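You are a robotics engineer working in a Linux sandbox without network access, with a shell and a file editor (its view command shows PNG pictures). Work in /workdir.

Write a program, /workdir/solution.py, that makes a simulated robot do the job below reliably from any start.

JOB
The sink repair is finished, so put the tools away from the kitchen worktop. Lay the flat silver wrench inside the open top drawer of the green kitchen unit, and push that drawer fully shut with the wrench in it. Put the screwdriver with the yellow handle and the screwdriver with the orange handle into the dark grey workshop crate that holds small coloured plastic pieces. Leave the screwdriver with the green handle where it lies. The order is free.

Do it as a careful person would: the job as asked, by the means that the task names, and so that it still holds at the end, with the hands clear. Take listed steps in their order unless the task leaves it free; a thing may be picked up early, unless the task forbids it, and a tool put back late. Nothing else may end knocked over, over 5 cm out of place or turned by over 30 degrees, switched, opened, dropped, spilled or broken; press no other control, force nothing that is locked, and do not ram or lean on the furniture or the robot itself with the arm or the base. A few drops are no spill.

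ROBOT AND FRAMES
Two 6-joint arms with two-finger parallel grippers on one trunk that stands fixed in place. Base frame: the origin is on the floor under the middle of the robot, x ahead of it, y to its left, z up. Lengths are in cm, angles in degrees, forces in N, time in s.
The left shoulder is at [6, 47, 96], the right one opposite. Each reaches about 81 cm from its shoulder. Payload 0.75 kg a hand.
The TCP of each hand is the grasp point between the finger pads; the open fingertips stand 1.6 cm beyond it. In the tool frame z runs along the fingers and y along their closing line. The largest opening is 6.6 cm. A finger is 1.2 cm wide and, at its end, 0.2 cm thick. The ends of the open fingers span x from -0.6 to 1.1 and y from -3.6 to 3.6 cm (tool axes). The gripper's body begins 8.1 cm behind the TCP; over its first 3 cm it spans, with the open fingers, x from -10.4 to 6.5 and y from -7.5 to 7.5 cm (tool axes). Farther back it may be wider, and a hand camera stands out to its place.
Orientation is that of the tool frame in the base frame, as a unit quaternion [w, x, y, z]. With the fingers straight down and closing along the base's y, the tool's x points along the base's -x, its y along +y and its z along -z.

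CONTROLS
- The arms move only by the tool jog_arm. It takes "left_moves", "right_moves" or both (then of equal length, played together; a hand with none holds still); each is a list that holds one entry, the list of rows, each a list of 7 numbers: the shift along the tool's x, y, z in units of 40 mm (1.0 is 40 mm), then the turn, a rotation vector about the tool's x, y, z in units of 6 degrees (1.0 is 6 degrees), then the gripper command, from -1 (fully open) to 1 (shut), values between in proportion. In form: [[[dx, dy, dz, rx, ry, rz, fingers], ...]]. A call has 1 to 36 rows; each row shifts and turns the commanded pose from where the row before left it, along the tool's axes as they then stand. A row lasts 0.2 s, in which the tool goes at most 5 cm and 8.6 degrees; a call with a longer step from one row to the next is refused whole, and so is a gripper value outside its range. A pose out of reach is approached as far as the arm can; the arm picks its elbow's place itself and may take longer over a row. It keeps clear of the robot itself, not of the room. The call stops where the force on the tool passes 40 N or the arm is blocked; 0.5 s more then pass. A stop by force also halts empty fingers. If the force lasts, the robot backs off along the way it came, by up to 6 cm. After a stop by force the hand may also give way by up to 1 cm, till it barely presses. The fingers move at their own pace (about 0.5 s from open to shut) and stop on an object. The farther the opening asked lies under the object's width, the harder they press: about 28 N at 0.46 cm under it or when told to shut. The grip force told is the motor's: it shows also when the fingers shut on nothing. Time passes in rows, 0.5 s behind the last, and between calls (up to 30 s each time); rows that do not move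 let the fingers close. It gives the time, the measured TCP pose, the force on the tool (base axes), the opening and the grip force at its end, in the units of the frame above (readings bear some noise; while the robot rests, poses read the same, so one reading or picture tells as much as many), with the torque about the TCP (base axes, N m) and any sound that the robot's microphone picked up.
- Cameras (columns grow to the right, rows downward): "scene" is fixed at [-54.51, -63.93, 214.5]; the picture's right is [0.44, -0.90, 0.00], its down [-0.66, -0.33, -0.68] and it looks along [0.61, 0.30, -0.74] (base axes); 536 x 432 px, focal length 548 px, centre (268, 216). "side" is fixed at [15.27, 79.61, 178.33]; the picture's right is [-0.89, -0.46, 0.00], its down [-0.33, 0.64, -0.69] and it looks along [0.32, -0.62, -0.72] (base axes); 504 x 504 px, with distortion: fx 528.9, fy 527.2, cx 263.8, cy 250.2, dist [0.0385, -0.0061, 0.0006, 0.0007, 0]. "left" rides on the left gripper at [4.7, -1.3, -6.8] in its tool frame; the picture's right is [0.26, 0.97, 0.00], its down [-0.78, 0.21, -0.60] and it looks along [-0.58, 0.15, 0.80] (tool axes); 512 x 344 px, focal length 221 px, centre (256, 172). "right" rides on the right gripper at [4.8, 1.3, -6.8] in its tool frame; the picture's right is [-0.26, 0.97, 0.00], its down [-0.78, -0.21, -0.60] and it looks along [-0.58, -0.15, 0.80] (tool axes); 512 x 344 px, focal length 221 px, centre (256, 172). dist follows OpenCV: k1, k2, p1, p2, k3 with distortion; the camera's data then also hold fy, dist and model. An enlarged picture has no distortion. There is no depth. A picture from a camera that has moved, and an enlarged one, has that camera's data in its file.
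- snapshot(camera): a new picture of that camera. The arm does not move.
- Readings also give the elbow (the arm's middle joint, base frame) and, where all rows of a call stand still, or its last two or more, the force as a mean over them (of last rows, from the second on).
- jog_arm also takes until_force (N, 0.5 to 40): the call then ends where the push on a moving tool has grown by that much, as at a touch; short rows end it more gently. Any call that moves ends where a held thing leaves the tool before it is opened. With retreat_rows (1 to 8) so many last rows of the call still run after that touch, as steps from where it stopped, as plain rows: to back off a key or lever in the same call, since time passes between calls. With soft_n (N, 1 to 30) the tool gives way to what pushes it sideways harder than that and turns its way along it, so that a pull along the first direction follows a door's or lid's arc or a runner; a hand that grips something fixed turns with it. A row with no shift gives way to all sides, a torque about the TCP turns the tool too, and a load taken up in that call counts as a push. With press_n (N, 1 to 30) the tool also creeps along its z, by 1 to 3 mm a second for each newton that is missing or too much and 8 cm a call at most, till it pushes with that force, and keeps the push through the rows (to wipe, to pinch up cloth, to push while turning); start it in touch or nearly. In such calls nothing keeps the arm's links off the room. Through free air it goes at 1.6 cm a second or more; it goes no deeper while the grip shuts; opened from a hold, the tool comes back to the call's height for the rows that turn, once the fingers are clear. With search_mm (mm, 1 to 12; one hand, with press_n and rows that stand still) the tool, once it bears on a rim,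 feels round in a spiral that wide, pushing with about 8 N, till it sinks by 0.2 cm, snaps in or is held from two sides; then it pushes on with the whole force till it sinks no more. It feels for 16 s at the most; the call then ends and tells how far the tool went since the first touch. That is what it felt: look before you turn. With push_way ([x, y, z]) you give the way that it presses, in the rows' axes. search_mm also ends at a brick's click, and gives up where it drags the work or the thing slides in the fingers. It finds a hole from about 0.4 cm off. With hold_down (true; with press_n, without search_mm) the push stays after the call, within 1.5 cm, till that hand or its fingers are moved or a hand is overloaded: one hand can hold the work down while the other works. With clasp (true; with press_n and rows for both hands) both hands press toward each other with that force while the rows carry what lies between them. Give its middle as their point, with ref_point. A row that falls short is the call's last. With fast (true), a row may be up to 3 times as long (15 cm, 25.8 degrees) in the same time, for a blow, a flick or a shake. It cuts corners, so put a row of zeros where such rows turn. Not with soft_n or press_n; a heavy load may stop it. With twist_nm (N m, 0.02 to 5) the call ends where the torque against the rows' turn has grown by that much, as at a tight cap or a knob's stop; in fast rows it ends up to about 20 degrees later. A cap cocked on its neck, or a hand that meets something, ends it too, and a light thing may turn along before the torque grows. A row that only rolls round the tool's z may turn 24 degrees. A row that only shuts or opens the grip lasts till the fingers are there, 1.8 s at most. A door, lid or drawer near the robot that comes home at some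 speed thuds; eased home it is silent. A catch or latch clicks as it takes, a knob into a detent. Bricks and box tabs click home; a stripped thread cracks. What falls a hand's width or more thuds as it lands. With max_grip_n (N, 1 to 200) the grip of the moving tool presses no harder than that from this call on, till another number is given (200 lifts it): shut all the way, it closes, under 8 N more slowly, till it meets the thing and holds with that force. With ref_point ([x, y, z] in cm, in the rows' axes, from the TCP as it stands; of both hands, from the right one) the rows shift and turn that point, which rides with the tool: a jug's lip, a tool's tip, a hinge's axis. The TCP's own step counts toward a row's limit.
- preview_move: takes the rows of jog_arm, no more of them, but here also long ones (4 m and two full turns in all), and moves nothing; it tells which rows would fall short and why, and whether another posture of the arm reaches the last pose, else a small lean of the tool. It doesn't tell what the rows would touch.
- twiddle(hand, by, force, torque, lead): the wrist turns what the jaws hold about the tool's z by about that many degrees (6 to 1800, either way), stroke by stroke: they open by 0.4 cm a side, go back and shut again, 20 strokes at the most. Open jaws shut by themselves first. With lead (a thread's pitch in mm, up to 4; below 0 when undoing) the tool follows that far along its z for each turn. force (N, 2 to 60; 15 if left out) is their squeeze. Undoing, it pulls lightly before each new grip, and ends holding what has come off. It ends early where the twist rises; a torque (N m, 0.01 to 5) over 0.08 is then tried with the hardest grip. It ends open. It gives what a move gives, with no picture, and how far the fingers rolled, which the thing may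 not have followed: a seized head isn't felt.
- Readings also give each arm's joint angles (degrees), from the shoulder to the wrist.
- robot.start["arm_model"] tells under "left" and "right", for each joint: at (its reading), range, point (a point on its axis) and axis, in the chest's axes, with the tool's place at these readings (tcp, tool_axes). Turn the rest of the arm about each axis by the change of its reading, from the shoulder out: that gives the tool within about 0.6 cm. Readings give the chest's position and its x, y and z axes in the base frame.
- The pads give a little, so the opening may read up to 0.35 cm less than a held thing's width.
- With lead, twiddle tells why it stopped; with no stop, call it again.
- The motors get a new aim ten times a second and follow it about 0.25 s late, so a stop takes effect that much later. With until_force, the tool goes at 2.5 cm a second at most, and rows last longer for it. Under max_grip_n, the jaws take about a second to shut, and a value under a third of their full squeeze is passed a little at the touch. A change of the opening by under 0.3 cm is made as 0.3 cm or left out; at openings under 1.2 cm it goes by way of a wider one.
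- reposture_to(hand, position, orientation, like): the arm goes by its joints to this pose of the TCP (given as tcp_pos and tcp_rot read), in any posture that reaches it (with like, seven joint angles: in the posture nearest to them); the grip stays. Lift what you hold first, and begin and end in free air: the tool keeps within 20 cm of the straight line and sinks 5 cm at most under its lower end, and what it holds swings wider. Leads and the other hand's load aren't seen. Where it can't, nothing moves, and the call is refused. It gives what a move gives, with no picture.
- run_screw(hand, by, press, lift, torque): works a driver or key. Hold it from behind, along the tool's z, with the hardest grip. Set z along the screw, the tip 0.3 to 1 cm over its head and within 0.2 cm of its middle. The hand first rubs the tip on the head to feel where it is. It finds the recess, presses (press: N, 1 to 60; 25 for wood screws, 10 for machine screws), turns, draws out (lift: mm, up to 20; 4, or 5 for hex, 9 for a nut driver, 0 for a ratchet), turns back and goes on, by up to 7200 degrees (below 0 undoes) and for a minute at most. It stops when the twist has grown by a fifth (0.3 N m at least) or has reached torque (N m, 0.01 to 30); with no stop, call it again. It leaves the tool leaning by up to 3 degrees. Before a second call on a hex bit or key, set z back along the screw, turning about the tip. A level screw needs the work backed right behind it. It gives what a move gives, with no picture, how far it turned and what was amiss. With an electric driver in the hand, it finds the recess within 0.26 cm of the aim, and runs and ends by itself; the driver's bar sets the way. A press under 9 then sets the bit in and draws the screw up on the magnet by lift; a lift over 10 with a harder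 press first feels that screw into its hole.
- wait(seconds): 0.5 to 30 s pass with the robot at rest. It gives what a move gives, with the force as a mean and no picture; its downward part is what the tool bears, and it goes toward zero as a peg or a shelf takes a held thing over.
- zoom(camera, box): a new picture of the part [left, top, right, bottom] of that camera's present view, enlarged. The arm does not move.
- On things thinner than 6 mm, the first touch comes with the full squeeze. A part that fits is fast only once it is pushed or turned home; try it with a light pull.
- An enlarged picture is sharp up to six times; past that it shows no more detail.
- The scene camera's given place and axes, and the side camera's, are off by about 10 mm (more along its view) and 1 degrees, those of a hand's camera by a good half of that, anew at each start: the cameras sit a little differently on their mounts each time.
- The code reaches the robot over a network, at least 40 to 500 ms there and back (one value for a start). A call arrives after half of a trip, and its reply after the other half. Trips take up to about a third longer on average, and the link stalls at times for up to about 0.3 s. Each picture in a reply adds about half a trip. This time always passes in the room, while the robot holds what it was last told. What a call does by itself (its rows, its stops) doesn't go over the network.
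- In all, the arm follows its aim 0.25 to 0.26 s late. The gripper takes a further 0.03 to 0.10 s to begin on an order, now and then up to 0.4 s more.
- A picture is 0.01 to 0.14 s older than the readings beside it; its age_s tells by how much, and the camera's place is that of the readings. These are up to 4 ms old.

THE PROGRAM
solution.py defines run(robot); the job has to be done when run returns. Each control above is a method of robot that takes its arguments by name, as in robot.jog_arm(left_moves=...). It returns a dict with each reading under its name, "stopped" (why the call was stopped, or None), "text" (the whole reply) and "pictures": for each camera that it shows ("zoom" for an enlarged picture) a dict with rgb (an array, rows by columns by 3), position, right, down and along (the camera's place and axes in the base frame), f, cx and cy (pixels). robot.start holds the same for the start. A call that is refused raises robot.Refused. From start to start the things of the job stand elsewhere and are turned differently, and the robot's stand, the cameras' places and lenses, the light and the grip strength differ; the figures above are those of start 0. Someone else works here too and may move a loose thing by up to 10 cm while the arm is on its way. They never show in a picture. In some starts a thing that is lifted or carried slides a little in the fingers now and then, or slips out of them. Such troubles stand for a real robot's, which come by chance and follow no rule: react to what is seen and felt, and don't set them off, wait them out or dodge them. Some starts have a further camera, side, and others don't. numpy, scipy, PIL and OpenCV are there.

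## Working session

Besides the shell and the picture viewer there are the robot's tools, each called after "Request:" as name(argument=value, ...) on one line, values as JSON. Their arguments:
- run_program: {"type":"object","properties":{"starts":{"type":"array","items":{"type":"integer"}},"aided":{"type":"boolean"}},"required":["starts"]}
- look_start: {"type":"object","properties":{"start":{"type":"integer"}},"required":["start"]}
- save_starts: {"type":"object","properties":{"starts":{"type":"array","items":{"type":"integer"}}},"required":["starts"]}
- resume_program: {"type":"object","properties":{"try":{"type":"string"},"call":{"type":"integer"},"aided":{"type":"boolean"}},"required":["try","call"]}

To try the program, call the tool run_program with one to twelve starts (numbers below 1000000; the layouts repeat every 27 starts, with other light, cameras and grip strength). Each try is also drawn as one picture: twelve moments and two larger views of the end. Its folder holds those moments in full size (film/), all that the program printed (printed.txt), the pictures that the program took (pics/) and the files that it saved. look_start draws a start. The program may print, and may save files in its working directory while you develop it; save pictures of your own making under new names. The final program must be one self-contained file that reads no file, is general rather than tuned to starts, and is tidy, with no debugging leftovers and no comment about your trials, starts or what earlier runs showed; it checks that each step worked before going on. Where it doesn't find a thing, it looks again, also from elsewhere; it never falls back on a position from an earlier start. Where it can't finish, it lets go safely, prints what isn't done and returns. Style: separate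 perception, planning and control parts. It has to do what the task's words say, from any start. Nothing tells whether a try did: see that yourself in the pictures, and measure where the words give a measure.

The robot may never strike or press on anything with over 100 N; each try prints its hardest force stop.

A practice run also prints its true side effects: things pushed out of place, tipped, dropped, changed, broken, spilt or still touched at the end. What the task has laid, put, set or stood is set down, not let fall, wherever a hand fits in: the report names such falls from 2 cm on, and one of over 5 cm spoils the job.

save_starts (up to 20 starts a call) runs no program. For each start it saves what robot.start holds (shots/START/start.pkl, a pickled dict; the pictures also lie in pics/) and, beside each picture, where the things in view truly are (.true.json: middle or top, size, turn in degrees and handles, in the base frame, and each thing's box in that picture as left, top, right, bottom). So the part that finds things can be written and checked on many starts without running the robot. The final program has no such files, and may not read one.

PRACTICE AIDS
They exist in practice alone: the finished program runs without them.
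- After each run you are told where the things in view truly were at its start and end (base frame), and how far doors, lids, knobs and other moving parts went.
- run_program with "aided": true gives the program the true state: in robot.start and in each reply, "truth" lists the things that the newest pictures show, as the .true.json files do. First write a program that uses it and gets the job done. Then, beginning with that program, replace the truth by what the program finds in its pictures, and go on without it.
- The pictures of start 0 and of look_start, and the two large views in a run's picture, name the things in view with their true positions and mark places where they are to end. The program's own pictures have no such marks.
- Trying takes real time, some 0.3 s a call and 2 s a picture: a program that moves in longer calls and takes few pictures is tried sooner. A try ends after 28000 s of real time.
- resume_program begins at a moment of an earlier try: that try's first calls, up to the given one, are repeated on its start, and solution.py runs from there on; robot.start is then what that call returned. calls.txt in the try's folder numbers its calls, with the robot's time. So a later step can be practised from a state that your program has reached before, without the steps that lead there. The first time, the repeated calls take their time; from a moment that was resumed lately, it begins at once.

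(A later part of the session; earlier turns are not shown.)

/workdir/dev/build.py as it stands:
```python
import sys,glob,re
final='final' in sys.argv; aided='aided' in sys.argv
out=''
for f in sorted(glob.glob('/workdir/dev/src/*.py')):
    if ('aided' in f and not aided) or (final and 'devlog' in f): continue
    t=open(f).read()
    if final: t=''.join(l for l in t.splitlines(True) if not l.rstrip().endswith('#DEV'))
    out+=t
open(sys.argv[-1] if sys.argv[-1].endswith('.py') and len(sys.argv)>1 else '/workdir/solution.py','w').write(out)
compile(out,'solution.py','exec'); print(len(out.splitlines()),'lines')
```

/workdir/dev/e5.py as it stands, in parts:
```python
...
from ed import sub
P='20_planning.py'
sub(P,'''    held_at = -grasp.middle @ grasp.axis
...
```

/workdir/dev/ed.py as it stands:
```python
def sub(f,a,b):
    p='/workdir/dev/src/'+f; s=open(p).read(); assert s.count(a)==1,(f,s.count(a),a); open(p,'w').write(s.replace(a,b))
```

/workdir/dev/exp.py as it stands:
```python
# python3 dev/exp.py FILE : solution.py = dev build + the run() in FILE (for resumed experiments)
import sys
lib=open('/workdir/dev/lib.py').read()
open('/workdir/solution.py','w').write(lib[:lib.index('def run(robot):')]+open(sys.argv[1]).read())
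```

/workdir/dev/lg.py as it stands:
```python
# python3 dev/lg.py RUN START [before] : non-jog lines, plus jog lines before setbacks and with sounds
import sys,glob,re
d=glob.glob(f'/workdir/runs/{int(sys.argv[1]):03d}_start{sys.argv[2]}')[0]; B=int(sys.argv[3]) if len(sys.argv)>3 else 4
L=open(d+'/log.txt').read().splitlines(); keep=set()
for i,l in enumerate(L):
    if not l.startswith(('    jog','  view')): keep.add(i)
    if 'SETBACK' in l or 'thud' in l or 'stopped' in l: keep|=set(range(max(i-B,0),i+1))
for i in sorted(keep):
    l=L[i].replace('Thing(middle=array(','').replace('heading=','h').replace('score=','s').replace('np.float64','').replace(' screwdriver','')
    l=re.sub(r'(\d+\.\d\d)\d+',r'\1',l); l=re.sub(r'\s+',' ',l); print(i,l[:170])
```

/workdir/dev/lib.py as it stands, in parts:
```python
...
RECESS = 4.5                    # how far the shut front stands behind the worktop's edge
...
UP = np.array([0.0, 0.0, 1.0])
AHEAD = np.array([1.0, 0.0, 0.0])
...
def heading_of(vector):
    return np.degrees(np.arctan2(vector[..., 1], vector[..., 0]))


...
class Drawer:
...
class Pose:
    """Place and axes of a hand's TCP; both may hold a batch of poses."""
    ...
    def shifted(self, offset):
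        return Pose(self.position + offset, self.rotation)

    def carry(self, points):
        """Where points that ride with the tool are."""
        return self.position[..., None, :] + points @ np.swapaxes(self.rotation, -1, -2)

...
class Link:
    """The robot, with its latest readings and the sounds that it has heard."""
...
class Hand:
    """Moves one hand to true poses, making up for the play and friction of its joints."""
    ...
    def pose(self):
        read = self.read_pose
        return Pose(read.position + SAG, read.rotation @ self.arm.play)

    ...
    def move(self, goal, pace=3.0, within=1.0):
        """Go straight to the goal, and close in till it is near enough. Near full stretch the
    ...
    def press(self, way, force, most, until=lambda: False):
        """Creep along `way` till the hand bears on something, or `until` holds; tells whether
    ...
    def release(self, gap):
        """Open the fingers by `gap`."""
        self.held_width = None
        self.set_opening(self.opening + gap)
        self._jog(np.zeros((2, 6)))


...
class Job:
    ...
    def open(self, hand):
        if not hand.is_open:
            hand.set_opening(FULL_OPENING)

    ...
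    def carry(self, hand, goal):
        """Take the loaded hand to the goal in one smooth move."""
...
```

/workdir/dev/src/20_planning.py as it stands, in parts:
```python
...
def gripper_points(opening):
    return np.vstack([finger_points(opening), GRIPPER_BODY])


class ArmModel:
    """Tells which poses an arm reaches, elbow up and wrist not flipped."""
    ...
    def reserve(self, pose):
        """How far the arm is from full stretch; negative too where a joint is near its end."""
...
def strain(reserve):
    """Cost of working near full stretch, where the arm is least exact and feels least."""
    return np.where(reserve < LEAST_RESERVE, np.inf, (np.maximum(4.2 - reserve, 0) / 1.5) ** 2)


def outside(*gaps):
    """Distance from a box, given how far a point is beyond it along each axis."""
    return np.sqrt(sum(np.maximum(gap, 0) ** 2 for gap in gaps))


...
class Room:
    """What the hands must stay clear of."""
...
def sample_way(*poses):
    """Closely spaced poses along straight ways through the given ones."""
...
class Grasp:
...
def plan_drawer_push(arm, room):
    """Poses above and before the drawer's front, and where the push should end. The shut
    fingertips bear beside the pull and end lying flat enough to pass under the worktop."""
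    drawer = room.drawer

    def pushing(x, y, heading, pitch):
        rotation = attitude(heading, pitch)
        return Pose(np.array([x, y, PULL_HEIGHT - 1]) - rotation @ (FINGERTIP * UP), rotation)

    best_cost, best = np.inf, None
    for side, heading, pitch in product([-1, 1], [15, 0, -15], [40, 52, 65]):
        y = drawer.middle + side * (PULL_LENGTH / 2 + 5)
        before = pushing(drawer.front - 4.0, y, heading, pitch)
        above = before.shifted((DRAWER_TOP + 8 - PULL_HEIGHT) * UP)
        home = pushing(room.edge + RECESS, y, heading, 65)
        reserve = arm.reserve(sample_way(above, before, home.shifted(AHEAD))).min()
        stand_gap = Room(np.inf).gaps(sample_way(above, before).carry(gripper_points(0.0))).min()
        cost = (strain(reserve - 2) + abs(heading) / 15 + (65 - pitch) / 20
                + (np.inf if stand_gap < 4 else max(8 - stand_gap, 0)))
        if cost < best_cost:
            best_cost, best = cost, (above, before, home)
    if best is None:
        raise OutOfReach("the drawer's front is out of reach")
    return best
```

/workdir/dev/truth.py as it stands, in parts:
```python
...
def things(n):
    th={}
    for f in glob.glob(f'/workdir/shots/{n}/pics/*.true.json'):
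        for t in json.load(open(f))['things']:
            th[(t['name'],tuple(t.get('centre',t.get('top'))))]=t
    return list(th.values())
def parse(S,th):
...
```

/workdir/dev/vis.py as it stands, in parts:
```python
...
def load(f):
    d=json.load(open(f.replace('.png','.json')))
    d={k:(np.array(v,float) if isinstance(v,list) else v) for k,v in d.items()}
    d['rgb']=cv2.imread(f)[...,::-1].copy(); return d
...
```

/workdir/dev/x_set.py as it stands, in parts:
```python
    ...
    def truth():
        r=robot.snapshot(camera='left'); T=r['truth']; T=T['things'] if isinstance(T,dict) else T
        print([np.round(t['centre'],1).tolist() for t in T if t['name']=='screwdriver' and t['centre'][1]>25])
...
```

Request:
run_program(starts=[259,262,265,246,260,261,267,268])

```text
start 259: the program ran to its end; ended at 333 s after 192 calls; force stops 0; side effects: none; picture: runs/033_start259/film.png
truly, at the start (base frame, cm): ten millimeter wrench middle [63.6, -36.6, 91.3], turned -125.0 degrees; top kitchen unit drawer inside top [54.8, -72.8, 76.8], turned -90.0 degrees; top kitchen unit drawer middle [48.2, -72.8, 78.7], slid to 32.0 (shut 0.0, open 47.5); screwdriver middle [52.0, -5.3, 92.1], turned 82.0 degrees; scrap crate middle [80.7, 49.2, 97.0], turned 1.0 degrees; screwdriver middle [52.0, 15.7, 92.1], turned 82.0 degrees; failed print middle [66.3, 55.5, 92.6], turned 84.0 degrees; failed print middle [67.3, 48.8, 92.6], turned 161.0 degrees; failed print middle [66.7, 39.7, 92.6], turned 80.0 degrees; failed print middle [65.2, 60.2, 92.6], turned -3.0 degrees
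truly, at the end (base frame, cm): ten millimeter wrench middle [75.9, -65.8, 77.0], turned -178.0 degrees; top kitchen unit drawer middle [80.2, -72.8, 78.7], slid to 0.0 (shut 0.0, open 47.5); screwdriver middle [74.0, 59.1, 94.9], turned -12.0 degrees; scrap crate middle [80.7, 49.2, 97.0], turned 1.0 degrees; screwdriver middle [73.6, 49.4, 94.4], turned 12.0 degrees
truly, parts that move: top kitchen unit drawer slides from 0 (shut) to 475 (open) mm: 320 at the start, 0 to 320.5 on the way, 0 at the end; toaster browning dial turns from 0 (shut) to 250 (open) degrees: 100 at the start, 100 to 100 on the way, 100 at the end; second kitchen unit drawer slides from 0 (shut) to 475 (open) mm: 0 at the start, 0 to 0 on the way, 0 at the end; third kitchen unit drawer slides from 0 (shut) to 475 (open) mm: 0 at the start, 0 to 0 on the way, 0 at the end; toaster lever slides from 0 (shut) to 76 (open) mm: -0 at the start, -0 to -0 on the way, -0 at the end

start 262: the program ran to its end; ended at 297 s after 160 calls; force stops 0; side effects: none; picture: runs/033_start262/film.png
truly, at the start (base frame, cm): ten millimeter wrench middle [70.7, -35.4, 91.3], turned 51.0 degrees; top kitchen unit drawer inside top [54.8, -67.8, 76.8], turned -90.0 degrees; top kitchen unit drawer middle [48.2, -67.8, 78.7], slid to 32.0 (shut 0.0, open 47.5); screwdriver middle [52.0, -0.3, 92.1], turned 82.0 degrees; scrap crate middle [80.0, 49.8, 97.0], turned -6.0 degrees; screwdriver middle [52.0, 20.7, 92.1], turned 82.0 degrees; failed print middle [64.9, 42.0, 92.6], turned 73.0 degrees; failed print middle [66.6, 51.1, 92.6], turned 154.0 degrees; failed print middle [66.5, 57.8, 92.6], turned 77.0 degrees
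truly, at the end (base frame, cm): ten millimeter wrench middle [74.1, -65.3, 77.0], turned -1.0 degrees; top kitchen unit drawer middle [80.2, -67.8, 78.7], slid to 0.0 (shut 0.0, open 47.5); screwdriver middle [72.5, 47.1, 94.9], turned -67.0 degrees; scrap crate middle [80.0, 49.8, 97.0], turned -6.0 degrees; screwdriver middle [72.0, 50.6, 93.4], turned 5.0 degrees
truly, parts that move: top kitchen unit drawer slides from 0 (shut) to 475 (open) mm: 320 at the start, 0 to 320 on the way, 0 at the end; second kitchen unit drawer slides from 0 (shut) to 475 (open) mm: 0 at the start, 0 to 0 on the way, 0 at the end; toaster browning dial turns from 0 (shut) to 250 (open) degrees: 100 at the start, 100 to 100 on the way, 100 at the end; toaster lever slides from 0 (shut) to 76 (open) mm: -0 at the start, -0 to -0 on the way, -0 at the end; third kitchen unit drawer slides from 0 (shut) to 475 (open) mm: 0 at the start, 0 to 0 on the way, 0 at the end

start 265: the program ran to its end; ended at 335 s after 213 calls; force stops 0; side effects: none; picture: runs/033_start265/film.png
truly, at the start (base frame, cm): ten millimeter wrench middle [65.3, -36.6, 91.3], turned -167.0 degrees; top kitchen unit drawer inside top [54.8, -72.9, 76.8], turned -90.0 degrees; top kitchen unit drawer middle [48.2, -72.9, 78.7], slid to 32.0 (shut 0.0, open 47.5); screwdriver middle [52.0, -5.3, 92.1], turned 82.0 degrees; scrap crate middle [79.5, 47.0, 97.0], turned -178.0 degrees; screwdriver middle [52.0, 15.7, 92.1], turned 82.0 degrees; failed print middle [64.9, 45.2, 92.6], turned 54.0 degrees; failed print middle [66.9, 36.7, 92.6], turned 124.0 degrees
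truly, at the end (base frame, cm): ten millimeter wrench middle [75.9, -65.9, 77.0], turned -180.0 degrees; top kitchen unit drawer middle [80.2, -72.9, 78.7], slid to 0.0 (shut 0.0, open 47.5); screwdriver middle [71.0, 43.0, 93.2], turned 61.0 degrees; scrap crate middle [79.1, 46.9, 97.0], turned -178.0 degrees; screwdriver middle [69.0, 46.7, 93.5], turned 66.0 degrees
truly, parts that move: top kitchen unit drawer slides from 0 (shut) to 475 (open) mm: 320 at the start, 0 to 320.6 on the way, 0 at the end; toaster browning dial turns from 0 (shut) to 250 (open) degrees: 100 at the start, 100 to 100 on the way, 100 at the end; second kitchen unit drawer slides from 0 (shut) to 475 (open) mm: 0 at the start, 0 to 0 on the way, 0 at the end; third kitchen unit drawer slides from 0 (shut) to 475 (open) mm: 0 at the start, 0 to 0 on the way, 0 at the end; toaster lever slides from 0 (shut) to 76 (open) mm: -0 at the start, -0 to -0 on the way, -0 at the end

start 246: the program ran to its end; ended at 260 s after 179 calls; force stops 2, the hardest at 40 N; side effects: none; picture: runs/033_start246/film.png
truly, at the start (base frame, cm): ten millimeter wrench middle [73.0, -39.7, 91.3], turned 40.0 degrees; top kitchen unit drawer inside top [59.8, -72.9, 76.8], turned -90.0 degrees; top kitchen unit drawer middle [53.2, -72.9, 78.7], slid to 32.0 (shut 0.0, open 47.5); screwdriver middle [57.0, -5.3, 92.1], turned 82.0 degrees; scrap crate middle [79.2, 40.3, 97.2], turned -8.0 degrees; screwdriver middle [57.0, 15.7, 92.1], turned 82.0 degrees; failed print middle [65.9, 48.6, 92.7], turned 75.0 degrees; failed print middle [65.6, 53.4, 92.7], turned -12.0 degrees; failed print middle [65.9, 41.9, 92.8], turned 152.0 degrees; failed print middle [63.9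, 32.9, 92.9], turned 72.0 degrees
truly, at the end (base frame, cm): ten millimeter wrench middle [48.7, -69.4, 77.0], turned 1.0 degrees; top kitchen unit drawer inside top [59.8, -72.9, 76.8], turned -90.0 degrees; top kitchen unit drawer middle [53.2, -72.9, 78.7], slid to 31.99 (shut 0.0, open 47.5); screwdriver middle [74.8, 49.9, 95.0], turned 59.0 degrees; scrap crate middle [79.2, 40.3, 97.2], turned -8.0 degrees; screwdriver middle [72.9, 41.5, 93.8], turned -130.0 degrees
truly, parts that move: top kitchen unit drawer slides from 0 (shut) to 475 (open) mm: 320 at the start, 319.9 to 320 on the way, 319.9 at the end; toaster cancel button slides from 0 (shut) to 2 (open) mm: -0 at the start, -0 to -0 on the way, -0 at the end; toaster browning dial turns from 0 (shut) to 250 (open) degrees: 100 at the start, 100 to 100 on the way, 100 at the end; second kitchen unit drawer slides from 0 (shut) to 475 (open) mm: 0 at the start, 0 to 0 on the way, 0 at the end
While trying to shut the drawer: the drawer's front is out of reach.
While trying to shut the drawer: the drawer's front is out of reach.
Not done: shut the drawer.

start 260: the program ran to its end; ended at 306 s after 198 calls; force stops 1, the hardest at 40 N; side effects: none; picture: runs/033_start260/film.png
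truly, at the start (base frame, cm): ten millimeter wrench middle [60.5, -38.5, 91.3], turned 19.0 degrees; top kitchen unit drawer inside top [54.8, -72.9, 76.8], turned -90.0 degrees; top kitchen unit drawer middle [48.2, -72.9, 78.7], slid to 32.0 (shut 0.0, open 47.5); screwdriver middle [52.0, -5.3, 92.1], turned 82.0 degrees; scrap crate middle [78.2, 43.0, 97.2], turned 167.0 degrees; screwdriver middle [52.0, 15.7, 92.1], turned 82.0 degrees; failed print middle [63.0, 49.8, 92.8], turned 140.0 degrees; failed print middle [63.6, 45.0, 92.8], turned 39.0 degrees; failed print middle [63.4, 36.2, 92.9], turned 109.0 degrees; failed print middle [64.4, 55.0, 92.7], turned -10.0 degrees
truly, at the end (base frame, cm): ten millimeter wrench middle [76.0, -66.2, 77.0], turned 2.0 degrees; top kitchen unit drawer middle [80.2, -72.9, 78.7], slid to 0.0 (shut 0.0, open 47.5); screwdriver middle [72.1, 44.7, 94.8], turned 97.0 degrees; scrap crate middle [78.2, 42.9, 97.2], turned 167.0 degrees; screwdriver middle [68.5, 42.8, 93.8], turned 147.0 degrees
truly, parts that move: top kitchen unit drawer slides from 0 (shut) to 475 (open) mm: 320 at the start, 0 to 320 on the way, 0 at the end; toaster cancel button slides from 0 (shut) to 2 (open) mm: -0 at the start, -0 to -0 on the way, -0 at the end; toaster browning dial turns from 0 (shut) to 250 (open) degrees: 100 at the start, 100 to 100 on the way, 100 at the end; second kitchen unit drawer slides from 0 (shut) to 475 (open) mm: 0 at the start, 0 to 0 on the way, 0 at the end; toaster lever slides from 0 (shut) to 76 (open) mm: -0 at the start, -0 to -0 on the way, -0 at the end; third kitchen unit drawer slides from 0 (shut) to 475 (open) mm: 0 at the start, 0 to 0 on the way, 0 at the end

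start 261: the program ran to its end; ended at 286 s after 183 calls; force stops 0; side effects: none; picture: runs/033_start261/film.png
truly, at the start (base frame, cm): ten millimeter wrench middle [65.7, -35.5, 91.3], turned 116.0 degrees; top kitchen unit drawer inside top [54.8, -72.9, 76.8], turned -90.0 degrees; top kitchen unit drawer middle [48.2, -72.9, 78.7], slid to 32.0 (shut 0.0, open 47.5); screwdriver middle [52.0, -5.3, 92.1], turned 82.0 degrees; scrap crate middle [72.8, 42.7, 97.2], turned -85.0 degrees; screwdriver middle [52.0, 15.7, 92.1], turned 82.0 degrees; failed print middle [62.4, 56.0, 92.7], turned -6.0 degrees; failed print middle [63.8, 51.4, 92.7], turned -126.0 degrees; failed print middle [64.7, 41.5, 92.8], turned 72.0 degrees; failed print middle [67.9, 48.0, 92.8], turned 37.0 degrees
truly, at the end (base frame, cm): ten millimeter wrench middle [76.4, -61.7, 77.0], turned 153.0 degrees; top kitchen unit drawer middle [80.2, -72.9, 78.7], slid to 0.0 (shut 0.0, open 47.5); screwdriver middle [70.5, 53.4, 93.5], turned 161.0 degrees; scrap crate middle [72.8, 42.7, 97.2], turned -86.0 degrees; screwdriver middle [73.5, 40.8, 93.6], turned 48.0 degrees
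truly, parts that move: top kitchen unit drawer slides from 0 (shut) to 475 (open) mm: 320 at the start, -0 to 320 on the way, 0 at the end; second kitchen unit drawer slides from 0 (shut) to 475 (open) mm: 0 at the start, 0 to 0 on the way, 0 at the end; toaster browning dial turns from 0 (shut) to 250 (open) degrees: 100 at the start, 100 to 100 on the way, 100 at the end; third kitchen unit drawer slides from 0 (shut) to 475 (open) mm: 0 at the start, 0 to 0 on the way, 0 at the end; toaster lever slides from 0 (shut) to 76 (open) mm: -0 at the start, -0 to -0 on the way, -0 at the end

start 267: the program ran to its end; ended at 253 s after 163 calls; force stops 0; side effects: none; picture: runs/033_start267/film.png
truly, at the start (base frame, cm): ten millimeter wrench middle [62.7, -32.7, 91.3], turned -56.0 degrees; top kitchen unit drawer inside top [54.8, -62.9, 76.8], turned -90.0 degrees; top kitchen unit drawer middle [48.2, -62.9, 78.7], slid to 32.0 (shut 0.0, open 47.5); screwdriver middle [52.0, 4.7, 92.1], turned 82.0 degrees; scrap crate middle [75.3, 54.1, 97.2], turned 164.0 degrees; screwdriver middle [52.0, 25.7, 92.1], turned 82.0 degrees; failed print middle [60.1, 48.3, 92.9], turned 106.0 degrees; failed print middle [60.8, 57.0, 92.8], turned 36.0 degrees; failed print middle [60.5, 61.9, 92.7], turned 137.0 degrees; failed print middle [66.4, 48.5, 92.9], turned -73.0 degrees; failed print middle [62.3, 67.1, 92.7], turned -14.0 degrees
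truly, at the end (base frame, cm): ten millimeter wrench middle [76.5, -56.9, 77.0], turned 0.0 degrees; top kitchen unit drawer middle [80.2, -62.9, 78.7], slid to 0.0 (shut 0.0, open 47.5); screwdriver middle [66.8, 55.6, 95.5], turned -73.0 degrees; scrap crate middle [75.3, 54.1, 97.2], turned 164.0 degrees; screwdriver middle [66.8, 55.1, 93.6], turned 141.0 degrees
truly, parts that move: top kitchen unit drawer slides from 0 (shut) to 475 (open) mm: 320 at the start, 0 to 320.6 on the way, 0 at the end; toaster lever slides from 0 (shut) to 76 (open) mm: -0 at the start, -0 to -0 on the way, -0 at the end; third kitchen unit drawer slides from 0 (shut) to 475 (open) mm: 0 at the start, 0 to 0 on the way, 0 at the end

start 268: the program ran to its end; ended at 354 s after 197 calls; force stops 0; side effects: driver was dropped, not set down; screwdriver was let fall 14 cm into its place; picture: runs/033_start268/film.png
truly, at the start (base frame, cm): ten millimeter wrench middle [65.5, -25.5, 91.3], turned 90.0 degrees; top kitchen unit drawer inside top [54.8, -62.8, 76.8], turned -90.0 degrees; top kitchen unit drawer middle [48.2, -62.8, 78.7], slid to 32.0 (shut 0.0, open 47.5); screwdriver middle [52.0, 4.7, 92.1], turned 82.0 degrees; scrap crate middle [76.7, 54.9, 97.0], turned 5.0 degrees; screwdriver middle [52.0, 25.7, 92.1], turned 82.0 degrees; failed print middle [63.4, 44.4, 92.6], turned 84.0 degrees; failed print middle [63.3, 53.6, 92.6], turned 165.0 degrees; failed print middle [61.9, 60.2, 92.6], turned 88.0 degrees; failed print middle [60.5, 64.7, 92.6], turned 1.0 degrees; failed print middle [66.3, 57.9, 92.6], turned 9.0 degrees; failed print middle [68.0, 45.9, 92.6], turned -36.0 degrees
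truly, at the end (base frame, cm): ten millimeter wrench middle [75.6, -55.4, 77.0], turned -1.0 degrees; top kitchen unit drawer middle [80.2, -62.8, 78.7], slid to 0.0 (shut 0.0, open 47.5); screwdriver middle [67.1, 54.3, 92.6], turned 65.0 degrees; scrap crate middle [76.7, 55.0, 97.0], turned 5.0 degrees; screwdriver middle [56.6, 36.9, 92.2], turned 95.0 degrees
truly, parts that move: top kitchen unit drawer slides from 0 (shut) to 475 (open) mm: 320 at the start, 0 to 320 on the way, 0 at the end; second kitchen unit drawer slides from 0 (shut) to 475 (open) mm: 0 at the start, 0 to 0 on the way, 0 at the end; toaster lever slides from 0 (shut) to 76 (open) mm: -0 at the start, -0 to -0 on the way, -0 at the end; third kitchen unit drawer slides from 0 (shut) to 475 (open) mm: 0 at the start, 0 to 0 on the way, 0 at the end
While trying to put the orange screwdriver into the crate: it slipped out of the fingers.
While trying to put the orange screwdriver into the crate: the orange screwdriver is out of reach.
While trying to put the orange screwdriver into the crate: the orange screwdriver is out of reach.
While trying to put the orange screwdriver into the crate: the orange screwdriver is out of reach.
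Not done: put the orange screwdriver into the crate.
```

```bash
cd /workdir && python3 dev/lg.py 33 268 5 | awk '/put the orange/{n++} n>=1' | grep -v -E "twin|scene error|hand crate" | cut -c1-165 | head -42; grep -E "^drawer|^survey" runs/033_start246/log.txt | cut -c1-120
```

```text
81 ===== put the orange into the crate
85 search orange [56.13 26.37 92.08] [56.86, 25.76, 92.08]), h(1.09), s(0.74)) 0.75
91 grasp orange [56.86, 25.76, 92.08]), h(1.09), s(0.74)) pitch 42.00 skew 0.00 cost 0.66 [55.9 25.75 92.59]
96 hover saw [56.85, 26.13, 92.08]), h(2.03), s(0.90)) [0. 0.36 0. ] 0.91
97 crate placement 21.01 [ 70.23 53.78 109.77] [70.23 53.78 93.65] 3.48 3.70 fall 2.02 raised 6 roll 0 crowding 5.86
106 touch [ 0.16 0.1 -0.27]
109 grip 2.13
111  jog 160.20 l 2 {'max_grip_n': 7} [58.26, 25.88, 92.72] F [-9.0, 3.2, 7.0] w 2.18 g8 res 14.6 
112  jog 161.40 l 2 [58.13, 26.02, 92.76] F [-9.1, 3.8, -2.9] w 2.19 g8 res 14.5 
113  jog 162.80 l 2 [58.24, 26.23, 93.02] F [0.6, 0.3, -5.9] w 2.18 g8 res 14.1 
114  jog 164.00 l 2 [58.44, 25.96, 93.73] F [8.9, -3.5, -4.6] w 2.18 g8 res 14.1 
115 carry [ 61.39 32.91 109.77] [ 70.23 53.78 109.77]
116  jog 168.00 l 18 [64.25, 40.09, 111.18] F [-1.2, 1.0, 0.8] w 0.00 g14 res 7.6 ['heard: thud, thud', 'stopped in row 12 (left hand): the held thing left the tool;
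117 SETBACK it slipped out of the fingers
118 ===== put the orange into the crate
123 search orange [65.24 39.99 91. ] None 0.36
126 search orange [76.94 54.93 91. ] None 0.47
135 search orange [63.7 14.1 91. ] [62.37, 37.29, 92.08]), h(4.38), s(0.68)) 0.47
139  jog 203.20 l 6 [52.63, 52.91, 114.85] F [-4.7, -1.9, -8.3] w 6.58 g0 res 5.3 
140  view 24 crate left play [-1.27 -0.36 -0.03] mount [ 3.91 -1.14 -6.52]
142 SETBACK the orange is out of reach
143 ===== put the orange into the crate
147 search orange [65.24 39.99 91. ] None 0.35
150 search orange [76.95 54.97 91. ] None 0.47
158 search orange [63.8 14.1 91. ] [62.31, 37.23, 92.08]), h(4.22), s(0.66)) 0.44
162  jog 235.20 l 6 [52.54, 52.65, 114.9] F [-4.2, -1.4, -8.8] w 6.58 g0 res 5.5 
163  view 32 crate left play [-1.32 -0.29 0.1 ] mount [ 3.86 -1.16 -6.54]
165 SETBACK the orange is out of reach
166 ===== put the orange into the crate
170 search orange [65.24 39.99 91. ] None 0.38
173 search orange [76.95 54.91 91. ] None 0.48
181 search orange [63.9 14.1 91. ] [62.36, 37.34, 92.08]), h(4.15), s(0.66)) 0.42
185  jog 267.90 l 6 [52.71, 52.66, 114.6] F [-2.6, -1.1, -7.8] w 6.58 g0 res 5.5 
186  view 40 crate left play [-1.23 -0.18 -0.21] mount [ 3.88 -1.16 -6.53]
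188 SETBACK the orange is out of reach
189 ===== put the yellow into the crate
194 search yellow [56.75 4.7 92.08] [56.35, 4.73, 92.08]), h(2.22), s(0.76)) 0.76
200 grasp yellow [56.35, 4.73, 92.08]), h(2.22), s(0.76)) pitch 42.00 skew 0.00 cost 1.56 [55.73 4.74 92.66]
203 hover saw [56.43, 5.11, 92.08]), h(2.22), s(0.93)) [0.1 0.37 0. ] 0.94
204 crate placement 22.99 [ 70.28 52.76 109.89] [70.28 52.76 93.68] 3.39 3.67 fall 2.38 raised 6 roll 0 crowding 7.06
213 touch [-0.03 -0.02 -0.32]
216 grip 2.13
survey 60.00 0.39 Thing(middle=array([78.77, 39.95, 91.  ]), heading=np.float64(-7.456161792000003), score=np.float64(1.
drawer Drawer(front=np.float64(32.82164182164954), middle=np.float64(-73.69508763546663))
drawer placement 4.01 -90 [ 48.46 -69.7    0.  ] 4.64
```

View /workdir/runs/033_start268/film.png

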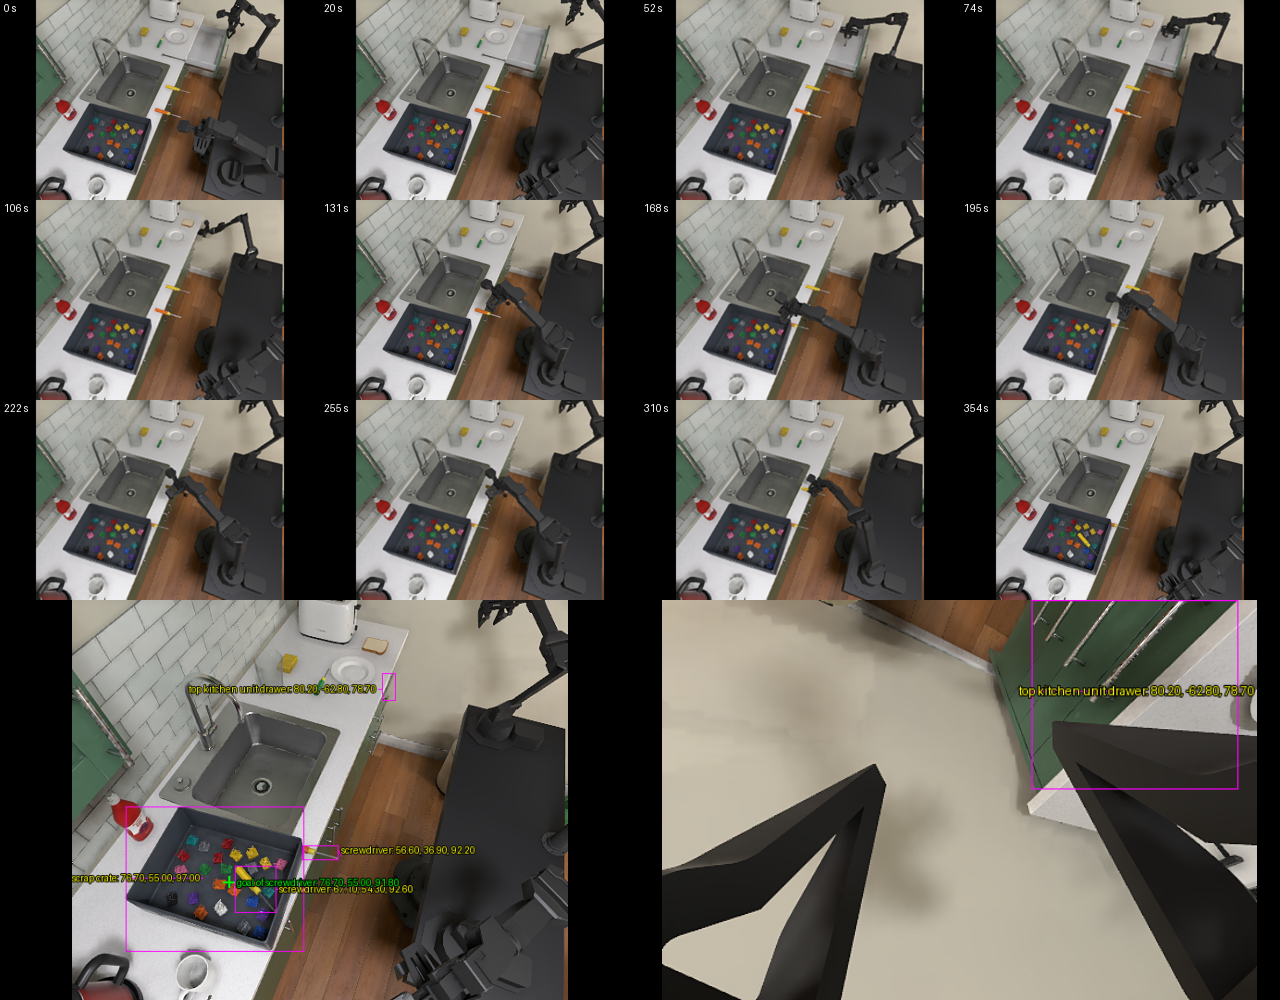

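```bash
cd /workdir && cat > dev/t_push.py <<'EOF'
import sys,pickle,numpy as np
sys.path.insert(0,'/workdir/dev'); import truth, lib as S
from scipy.spatial.transform import Rotation as Ro
rng=np.random.default_rng(0); seen={}
for n in range(27):
    st=pickle.load(open(f'shots/{n}/start.pkl','rb')); o=truth.parse(S,truth.things(n))
    key=(round(o['edge']),round(o['drawer'].middle))
    if key in seen: continue
    seen[key]=1; out=[]
    R=S.ArmModel(st['arm_model']['right'],np.array(st['chest position']))
    for de in (-1.5,0,1,2,3):
        R.play=Ro.from_rotvec(rng.normal(size=3)*2,degrees=True).as_matrix()
        room=S.Room(o['edge']+de,None,S.Drawer(o['drawer'].front+de,o['drawer'].middle-abs(de)))
        try:
            a,b,h=S.plan_drawer_push(R,room); f=h.rotation[:,2]
            out.append('y%+.0f h%.0f p%.0f/%.0f r%.1f g%.1f'%(h.position[1]-room.drawer.middle,S.heading_of(f),np.degrees(np.arccos(-b.rotation[2,2])),np.degrees(np.arccos(-f[2])),R.reserve(h),min(S.outside(room.edge-p[0],88-p[2]) for p in h.carry(S.gripper_points(0.)))))
        except S.Setback as e: out.append('--')
    print(n,key,' | '.join(out))
EOF
python3 dev/t_push.py
```

```text
0 (55, -73) y-15 h0 p65/65 r6.7 g1.2 | y-15 h0 p65/65 r6.9 g1.2 | y-15 h-15 p65/65 r8.5 g0.4 | y-15 h-15 p65/65 r7.8 g0.4 | y-15 h-15 p65/65 r6.8 g0.4
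1 (55, -78) y-15 h-15 p65/65 r6.7 g0.4 | y-15 h-15 p65/65 r5.9 g0.4 | -- | -- | --
2 (60, -73) y-15 h-15 p65/65 r7.1 g0.4 | y-15 h-15 p65/65 r6.4 g0.4 | y-15 h-15 p65/65 r4.5 g0.4 | -- | --
4 (50, -88) y+15 h15 p65/65 r17.2 g0.4 | y+15 h15 p65/65 r16.1 g0.4 | y+15 h15 p65/65 r16.5 g0.4 | y+15 h15 p65/65 r15.1 g0.4 | y+15 h0 p65/65 r16.4 g1.2
7 (50, -73) y-15 h0 p65/65 r9.8 g1.2 | y-15 h0 p65/65 r10.3 g1.2 | y-15 h0 p65/65 r7.7 g1.2 | y-15 h0 p65/65 r8.4 g1.2 | y-15 h-15 p65/65 r8.9 g0.4
12 (55, -68) y-15 h0 p65/65 r11.3 g1.2 | y-15 h0 p65/65 r10.9 g1.2 | y-15 h0 p65/65 r9.6 g1.2 | y-15 h0 p65/65 r8.7 g1.2 | y-15 h-15 p65/65 r9.0 g0.4
23 (55, -63) y-15 h0 p65/65 r14.5 g1.2 | y-15 h0 p65/65 r14.5 g1.2 | y-15 h0 p65/65 r12.6 g1.2 | y-15 h0 p65/65 r12.0 g1.2 | y-15 h0 p65/65 r9.9 g1.2
```

```bash
cd /workdir && cat > dev/e6.py <<'EOF'
import sys; sys.path.insert(0,'/workdir/dev')
from ed import sub
P='20_planning.py'
sub(P,'''    for side, heading, pitch in product([-1, 1], [15, 0, -15], [40, 52, 65]):
''','''    for side, heading, pitch, last_pitch in product([-1, 1], [15, 8, 0, -8, -15], [40, 52, 65], [65, 69, 73]):
''')
sub(P,"home = pushing(room.edge + RECESS, y, heading, 65)","home = pushing(room.edge + RECESS, y, heading, last_pitch)")
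sub(P,"reserve = arm.reserve(sample_way(above, before, home.shifted(AHEAD))).min()","reserve = arm.reserve(sample_way(above, before, home)).min()")
sub(P,'''        cost = (strain(reserve - 2) + abs(heading) / 15 + (65 - pitch) / 20
                + (np.inf if stand_gap < 4 else max(8 - stand_gap, 0)))
''','''        cost = (strain(reserve) + max(7 - reserve, 0) / 2 + abs(heading) / 15 + (65 - pitch) / 20
                + (73 - last_pitch) / 8 + (np.inf if stand_gap < 4 else max(8 - stand_gap, 0)))
''')
EOF
python3 dev/e6.py && python3 dev/build.py dev/lib.py && python3 dev/t_push.py; cat > dev/x_out.py <<'EOF'
def run(robot):
    link=Link(robot)
    hand=Hand.__new__(Hand); hand.link=link; hand.side='left'; hand.fingers=1.0; hand.held_width=2.19
    class A:
        play=np.eye(3); shoulder=np.array([6,47,96.])
        def reserve(s,p): return 3.0
    hand.arm=A(); link.hands={'left':hand}
    p0=hand.pose.shifted([-1.0,8.0,0])
    hand.move(p0.shifted(UP),pace=1.5,within=1.0); print(hand.pose.position)
    print(hand.press(-UP,3,most=7), hand.pose.position)
    hand.release(1.0)
    hand.move(hand.pose.shifted(3*UP),pace=1.0)
    tilt=Rotation.from_rotvec([0,-12,0],degrees=True).as_matrix()
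    hand.move(Pose(p0.position+[-4,0,13],tilt@p0.rotation),pace=1.5,within=2)
EOF
python3 dev/exp.py dev/x_out.py
```

```text
1868 lines
0 (55, -73) y-15 h-8 p65/73 r7.6 g2.7 | y-15 h-8 p65/73 r8.2 g2.7 | y-15 h-15 p65/73 r6.6 g2.2 | y-15 h-15 p65/73 r6.9 g2.2 | y-15 h-15 p65/69 r6.1 g1.3
1 (55, -78) y-15 h-15 p65/69 r6.1 g1.3 | y-15 h-15 p65/65 r5.9 g0.4 | y-15 h-15 p65/65 r2.7 g0.4 | -- | --
2 (60, -73) y-15 h-15 p65/69 r6.7 g1.3 | y-15 h-15 p65/69 r5.5 g1.3 | y-15 h-15 p65/69 r3.7 g1.3 | -- | --
4 (50, -88) y+15 h15 p52/73 r16.4 g2.2 | y+15 h15 p65/73 r15.4 g2.2 | y+15 h15 p65/73 r16.5 g2.2 | y+15 h15 p65/73 r15.1 g2.2 | y+15 h8 p65/73 r14.7 g2.7
7 (50, -73) y-15 h0 p65/73 r9.9 g3.1 | y-15 h0 p65/73 r9.4 g3.1 | y-15 h-8 p65/73 r8.3 g2.7 | y-15 h0 p65/73 r6.9 g3.1 | y-15 h-15 p65/73 r8.6 g2.2
12 (55, -68) y-15 h0 p65/73 r11.6 g3.1 | y-15 h0 p65/73 r8.9 g3.1 | y-15 h0 p65/73 r9.3 g3.1 | y-15 h0 p65/73 r6.9 g3.1 | y-15 h-8 p65/73 r6.8 g2.7
23 (55, -63) y-15 h0 p65/73 r13.7 g3.1 | y-15 h0 p65/73 r14.7 g3.1 | y-15 h0 p65/73 r12.9 g3.1 | y-15 h0 p65/73 r11.8 g3.1 | y-15 h0 p65/73 r10.3 g3.1
```

Request:
resume_program(try="029_start23", call=135, aided=true)

```text
start 23: the program ran to its end; ended at 226 s after 18 calls; force stops 0; side effects: none; picture: runs/034_start23/film.png
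truly, at the start (base frame, cm): ten millimeter wrench middle [68.0, -23.9, 91.3], turned 88.0 degrees; top kitchen unit drawer inside top [54.8, -62.9, 76.8], turned -90.0 degrees; top kitchen unit drawer middle [48.2, -62.9, 78.7], slid to 32.0 (shut 0.0, open 47.5); screwdriver middle [52.0, 4.7, 92.1], turned 82.0 degrees; scrap crate middle [78.4, 49.4, 97.2], turned 178.0 degrees; screwdriver middle [52.0, 25.7, 92.1], turned 82.0 degrees; failed print middle [62.2, 53.2, 92.8], turned 151.0 degrees; failed print middle [63.7, 48.5, 92.8], turned 50.0 degrees; failed print middle [62.6, 58.6, 92.7], turned 1.0 degrees; failed print middle [65.1, 39.9, 92.9], turned 120.0 degrees
truly, at the end (base frame, cm): top kitchen unit drawer middle [80.2, -62.9, 78.7], slid to 0.0 (shut 0.0, open 47.5); screwdriver middle [52.0, 4.7, 92.1], turned 82.0 degrees; scrap crate middle [78.4, 49.4, 97.2], turned 178.0 degrees; screwdriver middle [70.4, 52.4, 92.7], turned 71.0 degrees; failed print middle [68.7, 48.4, 92.8], turned -24.0 degrees; failed print middle [72.7, 55.5, 92.8], turned -71.0 degrees; failed print middle [67.3, 57.5, 92.7], turned 4.0 degrees; failed print middle [75.9, 57.1, 92.7], turned -27.0 degrees; failed print middle [74.1, 60.5, 92.7], turned -86.0 degrees; failed print middle [62.6, 58.6, 92.7], turned 1.0 degrees; failed print middle [81.9, 46.9, 92.8], turned 166.0 degrees; failed print middle [82.4, 53.7, 92.8], turned -58.0 degrees; failed print middle [70.9, 38.7, 92.9], turned -68.0 degrees; failed print middle [65.1, 39.9, 92.9], turned 120.0 degrees; failed print middle [75.0, 38.4, 92.9], turned -24.0 degrees; failed print middle [80.4, 61.2, 92.7], turned -120.0 degrees
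truly, parts that move: top kitchen unit drawer slides from 0 (shut) to 475 (open) mm: 320 at the start, 0 to 320 on the way, 0 at the end
[74.29 50.69 99.1 ]
True [74.64 50.82 94.42]
```

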